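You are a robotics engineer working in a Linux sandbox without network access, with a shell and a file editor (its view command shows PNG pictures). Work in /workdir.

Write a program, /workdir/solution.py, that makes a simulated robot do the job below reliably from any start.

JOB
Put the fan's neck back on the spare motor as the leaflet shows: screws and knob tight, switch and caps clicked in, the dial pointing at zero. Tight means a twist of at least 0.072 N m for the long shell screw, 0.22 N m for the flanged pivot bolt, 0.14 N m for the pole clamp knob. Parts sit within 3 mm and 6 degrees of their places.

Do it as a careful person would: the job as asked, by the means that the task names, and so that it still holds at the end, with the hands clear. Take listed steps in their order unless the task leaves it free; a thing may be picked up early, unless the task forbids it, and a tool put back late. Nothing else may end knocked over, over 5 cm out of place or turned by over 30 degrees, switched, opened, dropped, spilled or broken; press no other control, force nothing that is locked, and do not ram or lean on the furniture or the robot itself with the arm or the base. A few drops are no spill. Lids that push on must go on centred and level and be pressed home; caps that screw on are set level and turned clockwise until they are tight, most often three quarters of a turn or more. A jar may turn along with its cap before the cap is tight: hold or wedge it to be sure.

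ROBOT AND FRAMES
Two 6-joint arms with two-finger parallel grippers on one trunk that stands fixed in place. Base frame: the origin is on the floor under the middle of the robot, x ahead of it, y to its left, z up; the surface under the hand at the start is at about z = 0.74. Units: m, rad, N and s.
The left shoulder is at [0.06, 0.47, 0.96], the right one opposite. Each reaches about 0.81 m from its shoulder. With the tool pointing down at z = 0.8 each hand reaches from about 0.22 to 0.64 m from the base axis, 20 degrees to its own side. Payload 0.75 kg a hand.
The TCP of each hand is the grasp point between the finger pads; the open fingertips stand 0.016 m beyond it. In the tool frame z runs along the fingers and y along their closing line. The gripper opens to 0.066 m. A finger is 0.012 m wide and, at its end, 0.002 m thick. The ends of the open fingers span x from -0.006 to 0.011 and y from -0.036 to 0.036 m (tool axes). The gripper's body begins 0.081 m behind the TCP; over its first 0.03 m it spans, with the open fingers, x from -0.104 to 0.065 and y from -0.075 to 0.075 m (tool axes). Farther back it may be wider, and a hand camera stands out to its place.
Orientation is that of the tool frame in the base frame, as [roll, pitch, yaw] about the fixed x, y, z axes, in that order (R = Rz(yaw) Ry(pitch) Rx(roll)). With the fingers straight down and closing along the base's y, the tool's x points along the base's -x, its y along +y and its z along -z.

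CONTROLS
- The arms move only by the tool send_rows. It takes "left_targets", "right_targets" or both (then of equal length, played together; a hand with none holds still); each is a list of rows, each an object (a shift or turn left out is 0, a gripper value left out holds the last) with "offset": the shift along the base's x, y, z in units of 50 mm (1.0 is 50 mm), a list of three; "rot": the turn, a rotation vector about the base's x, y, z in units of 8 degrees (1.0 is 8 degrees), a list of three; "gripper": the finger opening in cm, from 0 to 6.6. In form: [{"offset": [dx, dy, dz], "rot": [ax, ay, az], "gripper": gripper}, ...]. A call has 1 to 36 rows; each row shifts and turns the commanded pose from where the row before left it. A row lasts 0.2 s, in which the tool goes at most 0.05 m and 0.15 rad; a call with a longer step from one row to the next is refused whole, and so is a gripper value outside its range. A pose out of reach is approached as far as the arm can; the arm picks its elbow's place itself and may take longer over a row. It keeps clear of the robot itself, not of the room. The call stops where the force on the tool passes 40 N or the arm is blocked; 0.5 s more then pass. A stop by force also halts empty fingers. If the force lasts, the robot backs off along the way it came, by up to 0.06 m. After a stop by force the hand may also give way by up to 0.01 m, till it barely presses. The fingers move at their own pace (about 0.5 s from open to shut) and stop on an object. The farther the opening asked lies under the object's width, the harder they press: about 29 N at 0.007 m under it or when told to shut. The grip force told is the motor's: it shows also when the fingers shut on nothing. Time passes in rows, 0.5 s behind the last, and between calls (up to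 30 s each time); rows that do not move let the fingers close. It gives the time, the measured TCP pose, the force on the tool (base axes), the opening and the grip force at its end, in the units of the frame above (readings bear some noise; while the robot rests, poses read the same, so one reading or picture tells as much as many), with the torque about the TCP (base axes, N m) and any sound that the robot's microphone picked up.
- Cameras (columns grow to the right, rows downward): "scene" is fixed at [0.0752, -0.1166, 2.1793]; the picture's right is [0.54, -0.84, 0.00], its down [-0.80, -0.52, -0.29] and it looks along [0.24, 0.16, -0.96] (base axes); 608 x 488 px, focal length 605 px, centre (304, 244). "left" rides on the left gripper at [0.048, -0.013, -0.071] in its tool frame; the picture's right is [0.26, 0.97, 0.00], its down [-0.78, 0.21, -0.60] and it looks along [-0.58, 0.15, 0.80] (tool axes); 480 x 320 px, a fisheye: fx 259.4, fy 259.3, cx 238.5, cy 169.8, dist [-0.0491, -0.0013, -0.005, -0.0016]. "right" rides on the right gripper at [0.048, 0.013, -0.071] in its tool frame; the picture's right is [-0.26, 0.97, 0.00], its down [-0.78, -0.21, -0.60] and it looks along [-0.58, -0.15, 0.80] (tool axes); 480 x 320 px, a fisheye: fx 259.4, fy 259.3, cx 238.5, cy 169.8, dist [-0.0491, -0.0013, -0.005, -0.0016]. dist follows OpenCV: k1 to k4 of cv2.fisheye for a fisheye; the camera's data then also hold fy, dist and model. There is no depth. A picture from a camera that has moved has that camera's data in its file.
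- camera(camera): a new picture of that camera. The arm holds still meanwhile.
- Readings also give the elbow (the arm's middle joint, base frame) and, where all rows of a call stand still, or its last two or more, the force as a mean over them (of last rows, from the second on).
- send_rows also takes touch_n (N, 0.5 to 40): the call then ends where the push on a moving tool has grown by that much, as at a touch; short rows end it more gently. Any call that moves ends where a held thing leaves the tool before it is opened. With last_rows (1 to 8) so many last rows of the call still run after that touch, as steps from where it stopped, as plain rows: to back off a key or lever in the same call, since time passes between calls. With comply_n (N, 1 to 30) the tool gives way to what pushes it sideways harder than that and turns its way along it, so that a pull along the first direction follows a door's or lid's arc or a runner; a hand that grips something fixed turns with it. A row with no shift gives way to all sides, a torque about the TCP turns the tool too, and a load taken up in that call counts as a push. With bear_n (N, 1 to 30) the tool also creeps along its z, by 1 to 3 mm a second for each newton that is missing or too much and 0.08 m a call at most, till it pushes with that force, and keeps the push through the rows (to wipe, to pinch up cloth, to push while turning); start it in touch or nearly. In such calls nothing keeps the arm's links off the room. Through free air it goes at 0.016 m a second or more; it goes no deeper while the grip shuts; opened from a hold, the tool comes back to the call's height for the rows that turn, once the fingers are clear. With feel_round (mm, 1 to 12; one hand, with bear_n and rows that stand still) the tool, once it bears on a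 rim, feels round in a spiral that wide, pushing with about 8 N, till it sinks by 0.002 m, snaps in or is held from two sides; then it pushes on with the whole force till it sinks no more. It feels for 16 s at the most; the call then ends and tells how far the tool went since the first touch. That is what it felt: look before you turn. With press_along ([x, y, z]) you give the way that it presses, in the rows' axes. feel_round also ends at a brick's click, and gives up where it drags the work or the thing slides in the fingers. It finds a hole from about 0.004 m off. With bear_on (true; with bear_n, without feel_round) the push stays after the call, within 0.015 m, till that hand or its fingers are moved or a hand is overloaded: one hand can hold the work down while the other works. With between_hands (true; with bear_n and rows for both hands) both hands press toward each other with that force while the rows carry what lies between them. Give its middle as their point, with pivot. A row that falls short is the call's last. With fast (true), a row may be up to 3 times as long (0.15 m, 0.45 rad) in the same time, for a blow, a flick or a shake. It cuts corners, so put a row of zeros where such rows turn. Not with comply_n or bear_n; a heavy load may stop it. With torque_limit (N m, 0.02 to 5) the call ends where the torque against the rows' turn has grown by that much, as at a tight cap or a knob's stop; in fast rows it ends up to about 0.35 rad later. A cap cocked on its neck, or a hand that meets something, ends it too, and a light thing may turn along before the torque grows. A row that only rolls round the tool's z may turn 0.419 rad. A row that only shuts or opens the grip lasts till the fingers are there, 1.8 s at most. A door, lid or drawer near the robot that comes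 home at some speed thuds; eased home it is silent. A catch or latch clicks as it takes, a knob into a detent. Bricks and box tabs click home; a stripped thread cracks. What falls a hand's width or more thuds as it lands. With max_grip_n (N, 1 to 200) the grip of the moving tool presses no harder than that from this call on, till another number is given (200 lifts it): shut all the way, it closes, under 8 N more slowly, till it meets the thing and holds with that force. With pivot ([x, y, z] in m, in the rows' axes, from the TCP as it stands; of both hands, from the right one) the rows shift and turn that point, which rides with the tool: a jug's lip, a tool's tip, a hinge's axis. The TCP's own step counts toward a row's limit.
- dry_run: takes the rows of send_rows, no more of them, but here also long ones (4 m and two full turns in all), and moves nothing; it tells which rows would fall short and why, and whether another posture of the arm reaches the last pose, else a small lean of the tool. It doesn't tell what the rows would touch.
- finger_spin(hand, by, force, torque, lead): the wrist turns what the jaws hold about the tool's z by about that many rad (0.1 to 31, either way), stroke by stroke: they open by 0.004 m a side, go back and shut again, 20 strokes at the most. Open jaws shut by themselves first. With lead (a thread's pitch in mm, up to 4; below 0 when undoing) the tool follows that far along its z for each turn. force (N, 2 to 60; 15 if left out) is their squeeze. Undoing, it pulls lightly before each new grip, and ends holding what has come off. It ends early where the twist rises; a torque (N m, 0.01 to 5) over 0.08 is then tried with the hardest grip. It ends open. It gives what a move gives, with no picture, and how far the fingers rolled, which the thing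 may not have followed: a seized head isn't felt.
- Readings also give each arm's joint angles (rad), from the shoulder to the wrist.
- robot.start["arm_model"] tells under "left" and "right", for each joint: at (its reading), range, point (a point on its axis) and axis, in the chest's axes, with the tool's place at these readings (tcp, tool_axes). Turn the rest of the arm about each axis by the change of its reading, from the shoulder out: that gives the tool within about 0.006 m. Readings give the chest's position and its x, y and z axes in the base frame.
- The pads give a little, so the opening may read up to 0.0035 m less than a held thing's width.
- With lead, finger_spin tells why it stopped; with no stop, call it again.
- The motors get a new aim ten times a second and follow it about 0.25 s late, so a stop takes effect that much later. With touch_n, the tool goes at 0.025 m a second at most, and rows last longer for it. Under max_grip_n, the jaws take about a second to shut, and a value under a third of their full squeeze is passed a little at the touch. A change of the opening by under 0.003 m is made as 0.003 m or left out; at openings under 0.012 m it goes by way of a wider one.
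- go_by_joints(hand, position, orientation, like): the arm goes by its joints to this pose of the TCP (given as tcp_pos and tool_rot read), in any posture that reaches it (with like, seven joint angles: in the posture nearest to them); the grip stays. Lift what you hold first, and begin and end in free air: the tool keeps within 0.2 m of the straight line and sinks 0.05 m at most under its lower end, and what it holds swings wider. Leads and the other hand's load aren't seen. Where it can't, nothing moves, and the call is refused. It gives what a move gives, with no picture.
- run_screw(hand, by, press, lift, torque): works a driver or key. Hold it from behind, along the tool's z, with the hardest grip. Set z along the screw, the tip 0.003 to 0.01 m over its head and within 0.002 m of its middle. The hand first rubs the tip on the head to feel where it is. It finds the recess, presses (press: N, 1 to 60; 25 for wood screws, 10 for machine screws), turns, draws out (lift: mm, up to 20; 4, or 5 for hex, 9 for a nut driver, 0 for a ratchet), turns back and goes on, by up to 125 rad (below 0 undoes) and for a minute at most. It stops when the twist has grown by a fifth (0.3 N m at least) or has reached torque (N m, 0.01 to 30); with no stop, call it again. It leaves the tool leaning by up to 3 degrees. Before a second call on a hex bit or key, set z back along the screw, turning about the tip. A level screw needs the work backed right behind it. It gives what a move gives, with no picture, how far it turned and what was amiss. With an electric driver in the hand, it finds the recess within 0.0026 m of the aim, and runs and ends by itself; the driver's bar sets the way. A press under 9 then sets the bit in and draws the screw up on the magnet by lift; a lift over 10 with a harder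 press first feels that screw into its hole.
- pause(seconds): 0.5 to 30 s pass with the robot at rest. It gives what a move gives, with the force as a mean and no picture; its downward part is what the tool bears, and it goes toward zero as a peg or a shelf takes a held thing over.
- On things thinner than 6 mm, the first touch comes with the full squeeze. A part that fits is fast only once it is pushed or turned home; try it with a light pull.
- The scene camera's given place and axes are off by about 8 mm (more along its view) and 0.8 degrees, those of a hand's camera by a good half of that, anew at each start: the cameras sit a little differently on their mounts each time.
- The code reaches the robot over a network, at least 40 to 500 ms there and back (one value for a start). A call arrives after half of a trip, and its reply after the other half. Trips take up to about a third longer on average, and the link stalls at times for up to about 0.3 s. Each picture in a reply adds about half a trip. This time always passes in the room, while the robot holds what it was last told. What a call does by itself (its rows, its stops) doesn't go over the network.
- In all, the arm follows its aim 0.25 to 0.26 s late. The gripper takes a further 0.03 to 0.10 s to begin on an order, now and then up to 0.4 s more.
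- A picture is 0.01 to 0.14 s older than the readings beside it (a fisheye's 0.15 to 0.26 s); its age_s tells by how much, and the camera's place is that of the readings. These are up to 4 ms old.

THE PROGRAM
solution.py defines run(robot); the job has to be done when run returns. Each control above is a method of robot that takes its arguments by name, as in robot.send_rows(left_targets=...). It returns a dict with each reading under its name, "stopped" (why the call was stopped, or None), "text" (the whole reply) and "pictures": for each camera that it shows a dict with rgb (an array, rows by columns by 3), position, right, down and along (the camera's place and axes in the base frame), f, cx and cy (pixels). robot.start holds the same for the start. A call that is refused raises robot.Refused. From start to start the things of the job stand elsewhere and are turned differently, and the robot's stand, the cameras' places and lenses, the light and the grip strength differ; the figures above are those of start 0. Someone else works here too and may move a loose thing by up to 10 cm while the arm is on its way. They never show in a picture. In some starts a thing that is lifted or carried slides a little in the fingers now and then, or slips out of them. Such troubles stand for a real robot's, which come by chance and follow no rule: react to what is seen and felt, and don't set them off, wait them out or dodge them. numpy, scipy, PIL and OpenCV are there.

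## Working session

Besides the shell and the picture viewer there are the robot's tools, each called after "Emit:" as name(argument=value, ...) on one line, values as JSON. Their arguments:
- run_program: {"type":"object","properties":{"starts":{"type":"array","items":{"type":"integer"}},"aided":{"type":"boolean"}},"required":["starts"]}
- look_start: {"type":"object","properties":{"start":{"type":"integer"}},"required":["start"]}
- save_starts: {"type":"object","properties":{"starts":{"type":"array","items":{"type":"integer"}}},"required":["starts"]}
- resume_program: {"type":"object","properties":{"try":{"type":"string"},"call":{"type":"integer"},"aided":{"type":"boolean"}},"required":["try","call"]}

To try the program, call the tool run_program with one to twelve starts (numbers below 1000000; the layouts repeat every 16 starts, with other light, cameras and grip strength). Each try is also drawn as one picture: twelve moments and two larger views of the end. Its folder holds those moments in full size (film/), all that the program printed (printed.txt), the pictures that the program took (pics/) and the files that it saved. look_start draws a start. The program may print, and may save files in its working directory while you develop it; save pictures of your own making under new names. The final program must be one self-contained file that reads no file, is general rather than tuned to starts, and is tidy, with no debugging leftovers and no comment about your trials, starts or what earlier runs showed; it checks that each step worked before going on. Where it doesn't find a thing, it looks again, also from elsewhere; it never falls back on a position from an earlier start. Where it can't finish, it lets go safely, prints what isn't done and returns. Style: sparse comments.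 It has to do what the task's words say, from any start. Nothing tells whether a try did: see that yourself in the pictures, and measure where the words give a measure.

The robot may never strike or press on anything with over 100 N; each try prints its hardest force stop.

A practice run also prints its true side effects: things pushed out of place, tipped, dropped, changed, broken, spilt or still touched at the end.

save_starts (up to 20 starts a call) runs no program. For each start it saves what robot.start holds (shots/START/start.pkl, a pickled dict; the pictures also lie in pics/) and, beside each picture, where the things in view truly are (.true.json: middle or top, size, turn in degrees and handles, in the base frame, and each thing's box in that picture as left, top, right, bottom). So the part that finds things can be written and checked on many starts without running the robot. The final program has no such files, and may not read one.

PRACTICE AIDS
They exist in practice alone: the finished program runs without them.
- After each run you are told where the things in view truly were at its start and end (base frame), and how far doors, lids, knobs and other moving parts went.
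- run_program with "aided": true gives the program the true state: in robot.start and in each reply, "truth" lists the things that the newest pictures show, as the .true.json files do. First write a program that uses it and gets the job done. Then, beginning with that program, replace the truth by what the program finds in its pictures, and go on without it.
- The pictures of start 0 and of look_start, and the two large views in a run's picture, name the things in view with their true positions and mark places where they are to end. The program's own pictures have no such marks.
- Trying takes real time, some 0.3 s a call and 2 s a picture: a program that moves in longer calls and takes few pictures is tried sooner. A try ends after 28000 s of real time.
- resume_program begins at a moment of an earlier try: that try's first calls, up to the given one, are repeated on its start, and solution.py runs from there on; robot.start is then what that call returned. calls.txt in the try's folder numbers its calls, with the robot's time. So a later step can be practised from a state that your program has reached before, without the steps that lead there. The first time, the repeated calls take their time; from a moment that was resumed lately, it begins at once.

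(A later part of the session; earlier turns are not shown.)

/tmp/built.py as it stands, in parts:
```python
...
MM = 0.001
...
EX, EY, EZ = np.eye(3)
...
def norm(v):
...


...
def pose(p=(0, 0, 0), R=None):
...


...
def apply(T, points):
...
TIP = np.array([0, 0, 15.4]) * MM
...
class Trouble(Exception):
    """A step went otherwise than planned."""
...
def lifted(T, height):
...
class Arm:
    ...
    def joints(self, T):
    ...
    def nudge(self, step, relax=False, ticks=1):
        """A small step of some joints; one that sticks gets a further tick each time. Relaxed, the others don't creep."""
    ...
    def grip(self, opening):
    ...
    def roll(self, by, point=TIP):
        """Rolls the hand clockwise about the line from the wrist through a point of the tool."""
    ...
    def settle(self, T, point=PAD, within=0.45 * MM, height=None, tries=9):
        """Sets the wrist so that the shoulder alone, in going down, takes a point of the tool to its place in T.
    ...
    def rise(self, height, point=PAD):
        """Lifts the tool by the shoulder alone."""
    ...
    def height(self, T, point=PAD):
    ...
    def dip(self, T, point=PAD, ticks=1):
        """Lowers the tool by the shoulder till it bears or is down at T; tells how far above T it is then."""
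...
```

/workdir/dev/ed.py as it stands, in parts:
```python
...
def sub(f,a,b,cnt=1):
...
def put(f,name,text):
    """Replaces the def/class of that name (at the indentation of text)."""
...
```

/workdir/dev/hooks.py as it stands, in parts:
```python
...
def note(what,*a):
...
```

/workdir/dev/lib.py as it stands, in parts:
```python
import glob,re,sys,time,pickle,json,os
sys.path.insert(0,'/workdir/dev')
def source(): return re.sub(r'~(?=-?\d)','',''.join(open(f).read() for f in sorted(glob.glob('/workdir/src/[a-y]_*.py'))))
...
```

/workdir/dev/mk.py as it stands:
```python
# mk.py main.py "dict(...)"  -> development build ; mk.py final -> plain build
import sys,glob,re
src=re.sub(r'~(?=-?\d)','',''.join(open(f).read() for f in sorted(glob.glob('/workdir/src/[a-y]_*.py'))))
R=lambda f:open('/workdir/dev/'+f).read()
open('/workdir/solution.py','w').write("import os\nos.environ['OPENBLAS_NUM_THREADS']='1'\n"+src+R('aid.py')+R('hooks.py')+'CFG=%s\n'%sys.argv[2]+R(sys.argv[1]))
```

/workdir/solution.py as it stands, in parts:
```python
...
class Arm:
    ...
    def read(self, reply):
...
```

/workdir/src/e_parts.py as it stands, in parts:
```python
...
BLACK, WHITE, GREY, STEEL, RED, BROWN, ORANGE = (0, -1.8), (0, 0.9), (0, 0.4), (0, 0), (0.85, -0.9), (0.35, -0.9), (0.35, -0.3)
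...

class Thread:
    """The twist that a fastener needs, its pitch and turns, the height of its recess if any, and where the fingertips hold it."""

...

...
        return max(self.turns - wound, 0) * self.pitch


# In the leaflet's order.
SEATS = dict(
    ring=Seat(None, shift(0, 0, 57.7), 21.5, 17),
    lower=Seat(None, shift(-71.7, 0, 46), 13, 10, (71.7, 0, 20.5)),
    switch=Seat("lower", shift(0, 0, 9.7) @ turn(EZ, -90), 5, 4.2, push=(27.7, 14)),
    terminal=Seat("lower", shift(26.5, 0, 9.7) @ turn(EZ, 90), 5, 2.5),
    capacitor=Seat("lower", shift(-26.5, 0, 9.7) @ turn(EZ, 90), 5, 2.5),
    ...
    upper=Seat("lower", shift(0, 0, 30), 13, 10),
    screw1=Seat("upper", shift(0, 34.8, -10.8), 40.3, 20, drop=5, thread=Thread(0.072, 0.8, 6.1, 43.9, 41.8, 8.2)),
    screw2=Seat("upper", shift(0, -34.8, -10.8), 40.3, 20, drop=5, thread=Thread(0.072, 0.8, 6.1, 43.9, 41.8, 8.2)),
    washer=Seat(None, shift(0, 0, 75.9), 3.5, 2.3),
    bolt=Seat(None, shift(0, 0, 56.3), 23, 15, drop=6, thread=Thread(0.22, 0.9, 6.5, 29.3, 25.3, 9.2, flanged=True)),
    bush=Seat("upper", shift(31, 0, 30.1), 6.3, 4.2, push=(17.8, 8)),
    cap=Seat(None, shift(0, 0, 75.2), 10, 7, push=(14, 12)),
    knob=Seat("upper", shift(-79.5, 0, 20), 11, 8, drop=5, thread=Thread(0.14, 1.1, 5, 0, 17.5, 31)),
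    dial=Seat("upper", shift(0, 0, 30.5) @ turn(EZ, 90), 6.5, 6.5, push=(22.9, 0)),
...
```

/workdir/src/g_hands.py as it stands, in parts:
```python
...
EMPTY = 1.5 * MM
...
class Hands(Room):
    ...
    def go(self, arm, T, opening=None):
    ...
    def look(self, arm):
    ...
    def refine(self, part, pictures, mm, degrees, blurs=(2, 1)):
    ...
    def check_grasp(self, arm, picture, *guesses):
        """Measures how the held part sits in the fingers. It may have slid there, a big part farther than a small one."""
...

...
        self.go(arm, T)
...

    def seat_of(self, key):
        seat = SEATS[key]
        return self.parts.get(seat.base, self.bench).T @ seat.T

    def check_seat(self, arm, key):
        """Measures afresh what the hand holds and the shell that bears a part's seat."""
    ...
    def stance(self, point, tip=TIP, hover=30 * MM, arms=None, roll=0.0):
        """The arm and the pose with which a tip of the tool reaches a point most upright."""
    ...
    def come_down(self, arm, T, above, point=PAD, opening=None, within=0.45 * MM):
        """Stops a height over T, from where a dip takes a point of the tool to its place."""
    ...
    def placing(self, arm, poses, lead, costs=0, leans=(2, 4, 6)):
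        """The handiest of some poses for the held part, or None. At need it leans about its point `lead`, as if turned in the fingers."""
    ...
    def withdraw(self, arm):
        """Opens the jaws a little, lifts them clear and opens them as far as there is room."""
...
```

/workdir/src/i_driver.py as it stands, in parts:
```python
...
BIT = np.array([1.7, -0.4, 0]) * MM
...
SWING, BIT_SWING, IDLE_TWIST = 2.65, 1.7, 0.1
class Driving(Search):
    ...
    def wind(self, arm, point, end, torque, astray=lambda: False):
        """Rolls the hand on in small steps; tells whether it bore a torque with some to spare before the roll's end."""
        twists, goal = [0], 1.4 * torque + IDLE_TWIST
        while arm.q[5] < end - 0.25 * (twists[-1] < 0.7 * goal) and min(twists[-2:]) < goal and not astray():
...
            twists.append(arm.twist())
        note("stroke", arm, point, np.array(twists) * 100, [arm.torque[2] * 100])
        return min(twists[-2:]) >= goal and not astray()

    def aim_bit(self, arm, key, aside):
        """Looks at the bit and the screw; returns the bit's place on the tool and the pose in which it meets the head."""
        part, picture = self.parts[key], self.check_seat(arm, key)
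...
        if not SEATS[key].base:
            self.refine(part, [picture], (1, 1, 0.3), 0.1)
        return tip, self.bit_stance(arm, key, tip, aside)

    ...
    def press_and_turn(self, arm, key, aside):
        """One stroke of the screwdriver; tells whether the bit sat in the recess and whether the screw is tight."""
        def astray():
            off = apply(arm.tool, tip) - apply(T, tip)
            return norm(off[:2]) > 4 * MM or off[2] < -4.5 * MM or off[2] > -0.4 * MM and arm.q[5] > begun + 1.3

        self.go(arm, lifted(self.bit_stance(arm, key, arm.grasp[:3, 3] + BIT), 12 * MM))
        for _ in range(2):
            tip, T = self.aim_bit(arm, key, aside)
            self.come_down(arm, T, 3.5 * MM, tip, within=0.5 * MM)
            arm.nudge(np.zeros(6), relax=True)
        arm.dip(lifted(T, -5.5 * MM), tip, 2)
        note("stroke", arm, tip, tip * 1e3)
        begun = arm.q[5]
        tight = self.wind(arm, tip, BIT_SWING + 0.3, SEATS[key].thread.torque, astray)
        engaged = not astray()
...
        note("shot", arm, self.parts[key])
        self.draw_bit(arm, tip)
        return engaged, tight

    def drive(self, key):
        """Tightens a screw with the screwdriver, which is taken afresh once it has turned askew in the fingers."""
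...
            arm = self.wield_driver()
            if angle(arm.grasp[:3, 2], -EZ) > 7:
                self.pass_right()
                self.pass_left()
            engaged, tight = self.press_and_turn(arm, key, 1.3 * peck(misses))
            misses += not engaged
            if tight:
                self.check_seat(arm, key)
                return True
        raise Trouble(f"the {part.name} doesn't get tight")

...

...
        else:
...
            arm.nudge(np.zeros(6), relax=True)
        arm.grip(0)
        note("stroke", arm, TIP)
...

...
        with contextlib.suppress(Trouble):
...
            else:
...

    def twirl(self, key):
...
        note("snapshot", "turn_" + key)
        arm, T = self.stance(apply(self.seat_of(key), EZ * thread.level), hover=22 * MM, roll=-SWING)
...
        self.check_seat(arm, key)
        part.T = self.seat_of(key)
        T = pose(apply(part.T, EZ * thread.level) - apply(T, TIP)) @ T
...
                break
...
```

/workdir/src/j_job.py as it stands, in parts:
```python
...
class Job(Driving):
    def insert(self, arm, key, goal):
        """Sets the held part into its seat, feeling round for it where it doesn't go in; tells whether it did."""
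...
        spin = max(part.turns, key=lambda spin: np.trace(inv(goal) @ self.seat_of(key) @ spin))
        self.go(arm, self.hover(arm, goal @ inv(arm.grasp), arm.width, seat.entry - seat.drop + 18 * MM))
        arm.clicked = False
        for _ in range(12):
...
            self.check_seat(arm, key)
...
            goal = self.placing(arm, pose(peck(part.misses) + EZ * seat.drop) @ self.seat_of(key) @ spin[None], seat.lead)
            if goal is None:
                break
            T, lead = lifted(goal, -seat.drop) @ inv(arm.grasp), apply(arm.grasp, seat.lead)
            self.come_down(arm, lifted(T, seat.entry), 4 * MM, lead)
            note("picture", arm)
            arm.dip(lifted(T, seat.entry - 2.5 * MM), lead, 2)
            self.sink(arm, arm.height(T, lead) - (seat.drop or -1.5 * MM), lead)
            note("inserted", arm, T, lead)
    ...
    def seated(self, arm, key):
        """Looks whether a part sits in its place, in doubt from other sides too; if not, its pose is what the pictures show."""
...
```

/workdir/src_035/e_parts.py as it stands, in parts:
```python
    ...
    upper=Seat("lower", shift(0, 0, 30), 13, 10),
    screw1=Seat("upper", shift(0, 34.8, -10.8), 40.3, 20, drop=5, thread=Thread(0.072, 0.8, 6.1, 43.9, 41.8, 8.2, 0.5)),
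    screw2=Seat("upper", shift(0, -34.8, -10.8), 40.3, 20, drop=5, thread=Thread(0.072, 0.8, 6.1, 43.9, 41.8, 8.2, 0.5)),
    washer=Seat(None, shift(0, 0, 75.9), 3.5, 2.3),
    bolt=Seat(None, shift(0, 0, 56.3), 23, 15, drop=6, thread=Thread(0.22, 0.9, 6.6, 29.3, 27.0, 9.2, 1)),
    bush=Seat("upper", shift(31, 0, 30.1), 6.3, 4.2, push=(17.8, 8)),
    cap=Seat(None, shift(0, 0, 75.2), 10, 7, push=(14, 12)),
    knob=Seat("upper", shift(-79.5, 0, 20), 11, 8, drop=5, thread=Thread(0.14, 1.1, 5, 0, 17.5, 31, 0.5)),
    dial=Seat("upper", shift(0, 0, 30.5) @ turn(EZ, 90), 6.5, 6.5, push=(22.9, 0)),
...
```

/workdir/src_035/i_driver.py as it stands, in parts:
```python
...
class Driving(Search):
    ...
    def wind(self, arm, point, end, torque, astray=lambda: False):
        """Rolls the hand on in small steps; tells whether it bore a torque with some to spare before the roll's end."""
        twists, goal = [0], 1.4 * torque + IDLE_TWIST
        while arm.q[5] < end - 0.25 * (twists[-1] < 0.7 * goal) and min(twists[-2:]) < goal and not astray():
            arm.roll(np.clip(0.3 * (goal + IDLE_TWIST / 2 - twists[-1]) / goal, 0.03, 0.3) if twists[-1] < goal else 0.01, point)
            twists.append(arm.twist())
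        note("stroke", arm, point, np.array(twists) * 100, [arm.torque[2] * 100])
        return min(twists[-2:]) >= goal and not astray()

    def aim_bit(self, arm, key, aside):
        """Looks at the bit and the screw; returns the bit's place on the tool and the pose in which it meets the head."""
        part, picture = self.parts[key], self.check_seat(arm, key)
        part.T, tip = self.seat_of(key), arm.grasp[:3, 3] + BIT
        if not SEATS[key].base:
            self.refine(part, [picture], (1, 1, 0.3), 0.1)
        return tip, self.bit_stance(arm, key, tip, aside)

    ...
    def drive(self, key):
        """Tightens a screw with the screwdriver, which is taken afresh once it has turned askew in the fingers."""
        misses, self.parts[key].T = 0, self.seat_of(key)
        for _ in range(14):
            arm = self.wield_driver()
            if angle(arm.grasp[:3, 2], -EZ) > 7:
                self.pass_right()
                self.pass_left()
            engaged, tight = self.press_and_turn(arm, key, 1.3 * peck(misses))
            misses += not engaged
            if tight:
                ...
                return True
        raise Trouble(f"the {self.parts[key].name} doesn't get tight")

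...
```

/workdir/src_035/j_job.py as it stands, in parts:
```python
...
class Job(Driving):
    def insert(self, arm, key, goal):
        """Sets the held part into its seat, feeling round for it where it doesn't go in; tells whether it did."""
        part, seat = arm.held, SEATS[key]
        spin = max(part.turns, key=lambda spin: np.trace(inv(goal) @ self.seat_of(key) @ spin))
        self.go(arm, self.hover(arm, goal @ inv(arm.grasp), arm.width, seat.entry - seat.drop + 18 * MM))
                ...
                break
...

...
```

```bash
cd /workdir/dev; cat > /tmp/e1.py <<'E'
import sys; sys.path.insert(0,'/workdir/dev')
from ed import *
put('e','Thread','''
class Thread:
    """The twist that a fastener needs, its pitch and turns, the height of its recess if any, and where the fingertips hold it."""

    def __init__(self, torque, pitch, turns, head, level, width, flanged=False):
        self.torque, self.turns, self.flanged = torque, turns, flanged
        self.pitch, self.head, self.level, self.opening = np.array([pitch, head, level, width + 8.5]) * MM

    def proud(self, wound):
        """How far it still stands out after some turns."""
        return max(self.turns - wound, 0) * self.pitch
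''')
sub('e','41.8, 8.2, 0.5)','41.8, 8.2)',0)
sub('e','Thread(0.22, 0.9, 6.6, 29.3, 27.0, 9.2, 1)','Thread(0.22, 0.9, 6.5, 29.3, 25.3, 9.2, flanged=True)')
sub('e','0, 17.5, 31, 0.5)','0, 17.5, 31)')
put('i','twirl','''
    def pinch_head(self, arm, T, thread, proud):
        """Shuts the fingertips on a fastener's head. They stand on its flange if it has one, which gives them the most of a low head."""
        T = lifted(T, proud if thread.flanged else proud / 2)
        if arm.height(T, TIP) > 9 * MM:
            self.come_down(arm, T, (1 + 3 * thread.flanged) * MM, TIP, thread.opening, 1.5 * MM)
        if thread.flanged:
            arm.settle(T, TIP, 1.1 * MM)
            arm.dip(lifted(T, -2 * MM), TIP, 2)
        else:
            arm.settle(T, TIP, 1.1 * MM, 0.6 * MM + 0.1 * proud)
            arm.nudge(np.zeros(6), relax=True)
        arm.grip(0)
        note("stroke", arm, TIP)
        return arm.width > EMPTY

    def turn_head(self, arm, part, thread):
        """One stroke of the fingers, which may slip off; tells whether a screw is about snug, or a knob tight."""
        begun, left, tight = arm.q[5], 2 * np.pi * (thread.turns - 0.2 - part.wound), False
        with contextlib.suppress(Trouble):
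            if thread.head or left > 2 * SWING:
                arm.roll(np.clip(left, 0.1, 2 * SWING))
            else:
                tight = self.wind(arm, TIP, SWING + 0.1, 1.15 * thread.torque)
        part.wound += (arm.q[5] - begun) / (2 * np.pi)
        return part.wound > thread.turns - 0.4 if thread.head else tight

    def twirl(self, key):
        """Runs a fastener in with the fingers. What they leave of a screw's turns falls to the screwdriver."""
        part, thread, empty = self.parts[key], SEATS[key].thread, 0
        note("snapshot", "turn_" + key)
        arm, T = self.stance(apply(self.seat_of(key), EZ * thread.level), hover=22 * MM, roll=-SWING)
        self.go(arm, lifted(T, 22 * MM), thread.opening)
        self.check_seat(arm, key)
        part.T = self.seat_of(key)
        T = pose(apply(part.T, EZ * thread.level) - apply(T, TIP)) @ T
        for strokes_left in range(19, -1, -1):
            felt = self.pinch_head(arm, lifted(T, -empty * MM), thread, thread.proud(part.wound))
            empty = 0 if felt else empty + 1
            done = felt and self.turn_head(arm, part, thread)
            if done or empty > 3 or not strokes_left:
                break
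            arm.grip(thread.opening)
            if thread.flanged:
                arm.rise(4 * MM, TIP)
            if felt:
                arm.roll(arm.joints(T)[5] - arm.q[5])
        arm.nudge(np.zeros(6), relax=True)
        self.withdraw(arm)
        if not (part.wound or thread.flanged and self.seated(arm, key)):
            part.T, part.fitted = None, False
            raise Trouble(f"the {part.name} isn't in its hole")
        if not (done or thread.head):
            raise Trouble(f"the {part.name} doesn't get tight")
        return True
''')
sub('i','''            arm.roll(np.clip(0.3 * (goal + IDLE_TWIST / 2 - twists[-1]) / goal, 0.03, 0.3) if twists[-1] < goal else 0.01, point)
''','''            arm.roll(np.clip(0.3 * (goal + IDLE_TWIST / 2 - max(twists[-2:])) / goal, 0.03, 0.3) if twists[-1] < goal else 0.01, point)
''')
sub('i','''        part.T, tip = self.seat_of(key), arm.grasp[:3, 3] + BIT
        if not SEATS[key].base:
            self.refine(part, [picture], (1, 1, 0.3), 0.1)
''','''        proud, tip = SEATS[key].thread.proud(part.wound), arm.grasp[:3, 3] + BIT
        part.T = lifted(self.seat_of(key), proud)
        if not SEATS[key].base:
            self.refine(part, [picture], (1, 1, 0.3), 0.1)
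''')
sub('i','''        engaged = not astray()
''','''        engaged = not astray()
        self.parts[key].wound += engaged * (arm.q[5] - begun - 0.4) / (2 * np.pi)
''')
sub('i','''        misses, self.parts[key].T = 0, self.seat_of(key)
        for _ in range(14):
''','''        part, thread, misses = self.parts[key], SEATS[key].thread, 0
        part.T = lifted(self.seat_of(key), thread.proud(part.wound))
        for _ in range(14 + int(2 * max(thread.turns - part.wound, 0))):
''')
sub('i','''        raise Trouble(f"the {self.parts[key].name} doesn't get tight")''','''        raise Trouble(f"the {part.name} doesn't get tight")''')
sub('j','''        part, seat = arm.held, SEATS[key]
        spin =''','''        part, seat, fetched = arm.held, SEATS[key], arm.tool
        spin =''')
sub('j','''            self.check_seat(arm, key)
            goal = self.placing(arm, pose(peck''','''            before = arm.grasp
            self.check_seat(arm, key)
            if part.colour == STEEL and norm(apply(arm.grasp - before, seat.lead)) > 3 * MM:
                self.recheck_grasp(arm, fetched, before)
            goal = self.placing(arm, pose(peck''')
sub('g','''    def seat_of(self, key):
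''','''    def recheck_grasp(self, arm, T, before):
        """Steel hardly shows before the white shells, so a slide that is seen there is measured again at another pose."""
        here, slid, arm.grasp = arm.tool, arm.grasp, before
        self.go(arm, T)
        self.check_grasp(arm, self.look(arm), slid)
        self.go(arm, here)

    def seat_of(self, key):
''')
E
python /tmp/e1.py; grep -n "thread.width\|thread.lead\|\.follow\b" ../src/*.py; cat smoke.py | head -50; W=170 ./L 035_start100 "STEP screw2" "STEP turn_screw2"
```

```text
../src/d_arm.py:294:        self.follow(list(path), **how)
../src/f_room.py:198:        arm.follow(self.way(arm, goal, max(arm.width, opening or 0)), opening, free=False)
import lib,traceback
from lib import *
job,P=world('034_start78','screw2'); d=[r for n,name,k,r in calls('034_start78') if name=='camera'][-1]['pictures']['left']; N=[0]
class R(Stub):
    def camera(s,camera): return {'pictures':{camera:d}}
    def send_rows(s,**k):
        for side in('left','right'):
            for r in k.get(side+'_targets',[]):
                if 'gripper' in r: job.arms[side=='right'].width=max(r['gripper']/100,W[0])
    def go_by_joints(s,**k): pass
W=[.008]
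def mv(a,aim,reply,mend=True): a.aim=aim; a.q=aim-(a.aim_for(aim,a.way)-aim); a.force=np.zeros(3); N[0]+=1
Arm.moved=mv; job.robot=R(job.robot.start)
for a in job.arms: a.robot=job.robot; a.q=job.parked(a); a.aim=a.q; a.held=None
class F: score=.5; count=100
job.refine=lambda *a,**k:F; job.check_grasp=lambda *a:None; job.sight_bench=lambda p:None
for w,f in ((.008,lambda:job.mount('screw2')),(.027,lambda:job.drive('screw2')),(.027,job.stow_driver),(.02,lambda:job.mount('washer')),(.02,lambda:job.drive('bolt')),(.02,job.clear_hands),(.03,lambda:job.twirl('knob'))):
    W[0]=w; n=N[0]
    try: print(f(),N[0]-n)
    except Trouble as e: print('Trouble',e,N[0]-n)
471 693s STEP screw2 real 949 cpu 56
471 693s route right shell screw 0.36 left direct tilt 8 slope 0 w 8 open 15
474 700s refine right shell screw n 95 score 0.33 moved -0.2,0.2,-0.1 0.2,-0.1,-0.0 est-true -0.0,0.2,-0.1 tilt 0/0 yaw -2/-90.0
480 707s gripped -1.1,0.6,-1.9 rot 0.1,0.2,-0.0 F -18.1,13.7,3.3 w 7.8 z 57.7
488 713s grasp right shell screw n 110 score 0.43 moved 0.3,0.2,-0.1 -0.0,-1.3,0.0 est-true -0.1,0.0,0.4 tilt 1/2 yaw -2/-90.0
491 718s grasp right shell screw n 100 score 0.30 moved 2.7,2.5,1.7 7.6,-8.5,-0.1 est-true 2.8,3.0,2.0 tilt 11/1 yaw 58/-30.0
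491 718s refine upper shell n 428 score 0.54 moved -0.6,-0.8,0.2 -0.2,0.2,-1.0 est-true 0.2,-0.8,0.9 tilt 0/0 yaw -3/-92.0
505 732s inserted 1.2,-2.1,27.9 rot 0.1,0.7,-0.1 F 3.4,-3.0,9.2 w 7.8 z 145.8
507 733s grasp right shell screw n 117 score 0.31 moved 0.1,0.1,-0.1 1.0,-1.1,0.0 est-true 3.3,3.2,1.0 tilt 1/12 yaw 57/-32.0
507 733s refine upper shell n 449 score 0.48 moved 0.6,0.2,0.0 0.0,-0.4,0.4 est-true -0.3,-0.6,1.0 tilt 0/0 yaw -3/-90.0
528 753s inserted 1.4,-0.5,26.5 rot -0.1,0.0,0.2 F 1.7,-1.0,8.7 w 7.8 z 144.8
530 755s grasp right shell screw n 115 score 0.42 moved -0.3,0.1,-0.1 0.6,0.2,-0.0 est-true 5.2,4.5,0.4 tilt 0/17 yaw 57/-33.0
530 755s refine upper shell n 445 score 0.43 moved -0.4,0.4,0.0 -0.1,-0.1,-0.5 est-true 0.3,-1.2,1.0 tilt 0/0 yaw -4/-91.0
553 778s inserted -4.3,-2.7,5.0 rot 0.2,1.1,-0.4 F -1.1,-1.7,6.6 w 7.8 z 123.5
554 778s TEXT heard: thud
557 781s refine right shell screw n 53 score 0.19 moved -0.6,0.1,2.3 -0.2,-0.7,0.0 est-true -1.1,-70.6,2.4 tilt 1/0 yaw 56/-36.0
557 781s refine right shell screw n 71 score 0.21 moved -1.7,-1.1,5.7 2.8,-3.9,0.0 est-true -2.2,-71.8,5.8 tilt 5/0 yaw 57/-36.0
557 781s STEP turn_screw2 real 1103 cpu 57
```

```bash
cd /workdir/dev; export OMP_NUM_THREADS=1 OPENBLAS_NUM_THREADS=1; timeout 500 python smoke.py; python mk.py m_job.py "dict(limit=6000, calls=400)"; python -c "import ast;ast.parse(open('/workdir/solution.py').read())"; rm -rf ../src_037; cp -r ../src ../src_037; df -h /workdir | tail -1
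```

```text
False 43
Trouble the right shell screw doesn't get tight 492
True 25
False 21
Trouble the pivot bolt doesn't get tight 509
None 27
Trouble the clamp knob doesn't get tight 365
/dev/vda        252G  7.0G   75G   9% /
```

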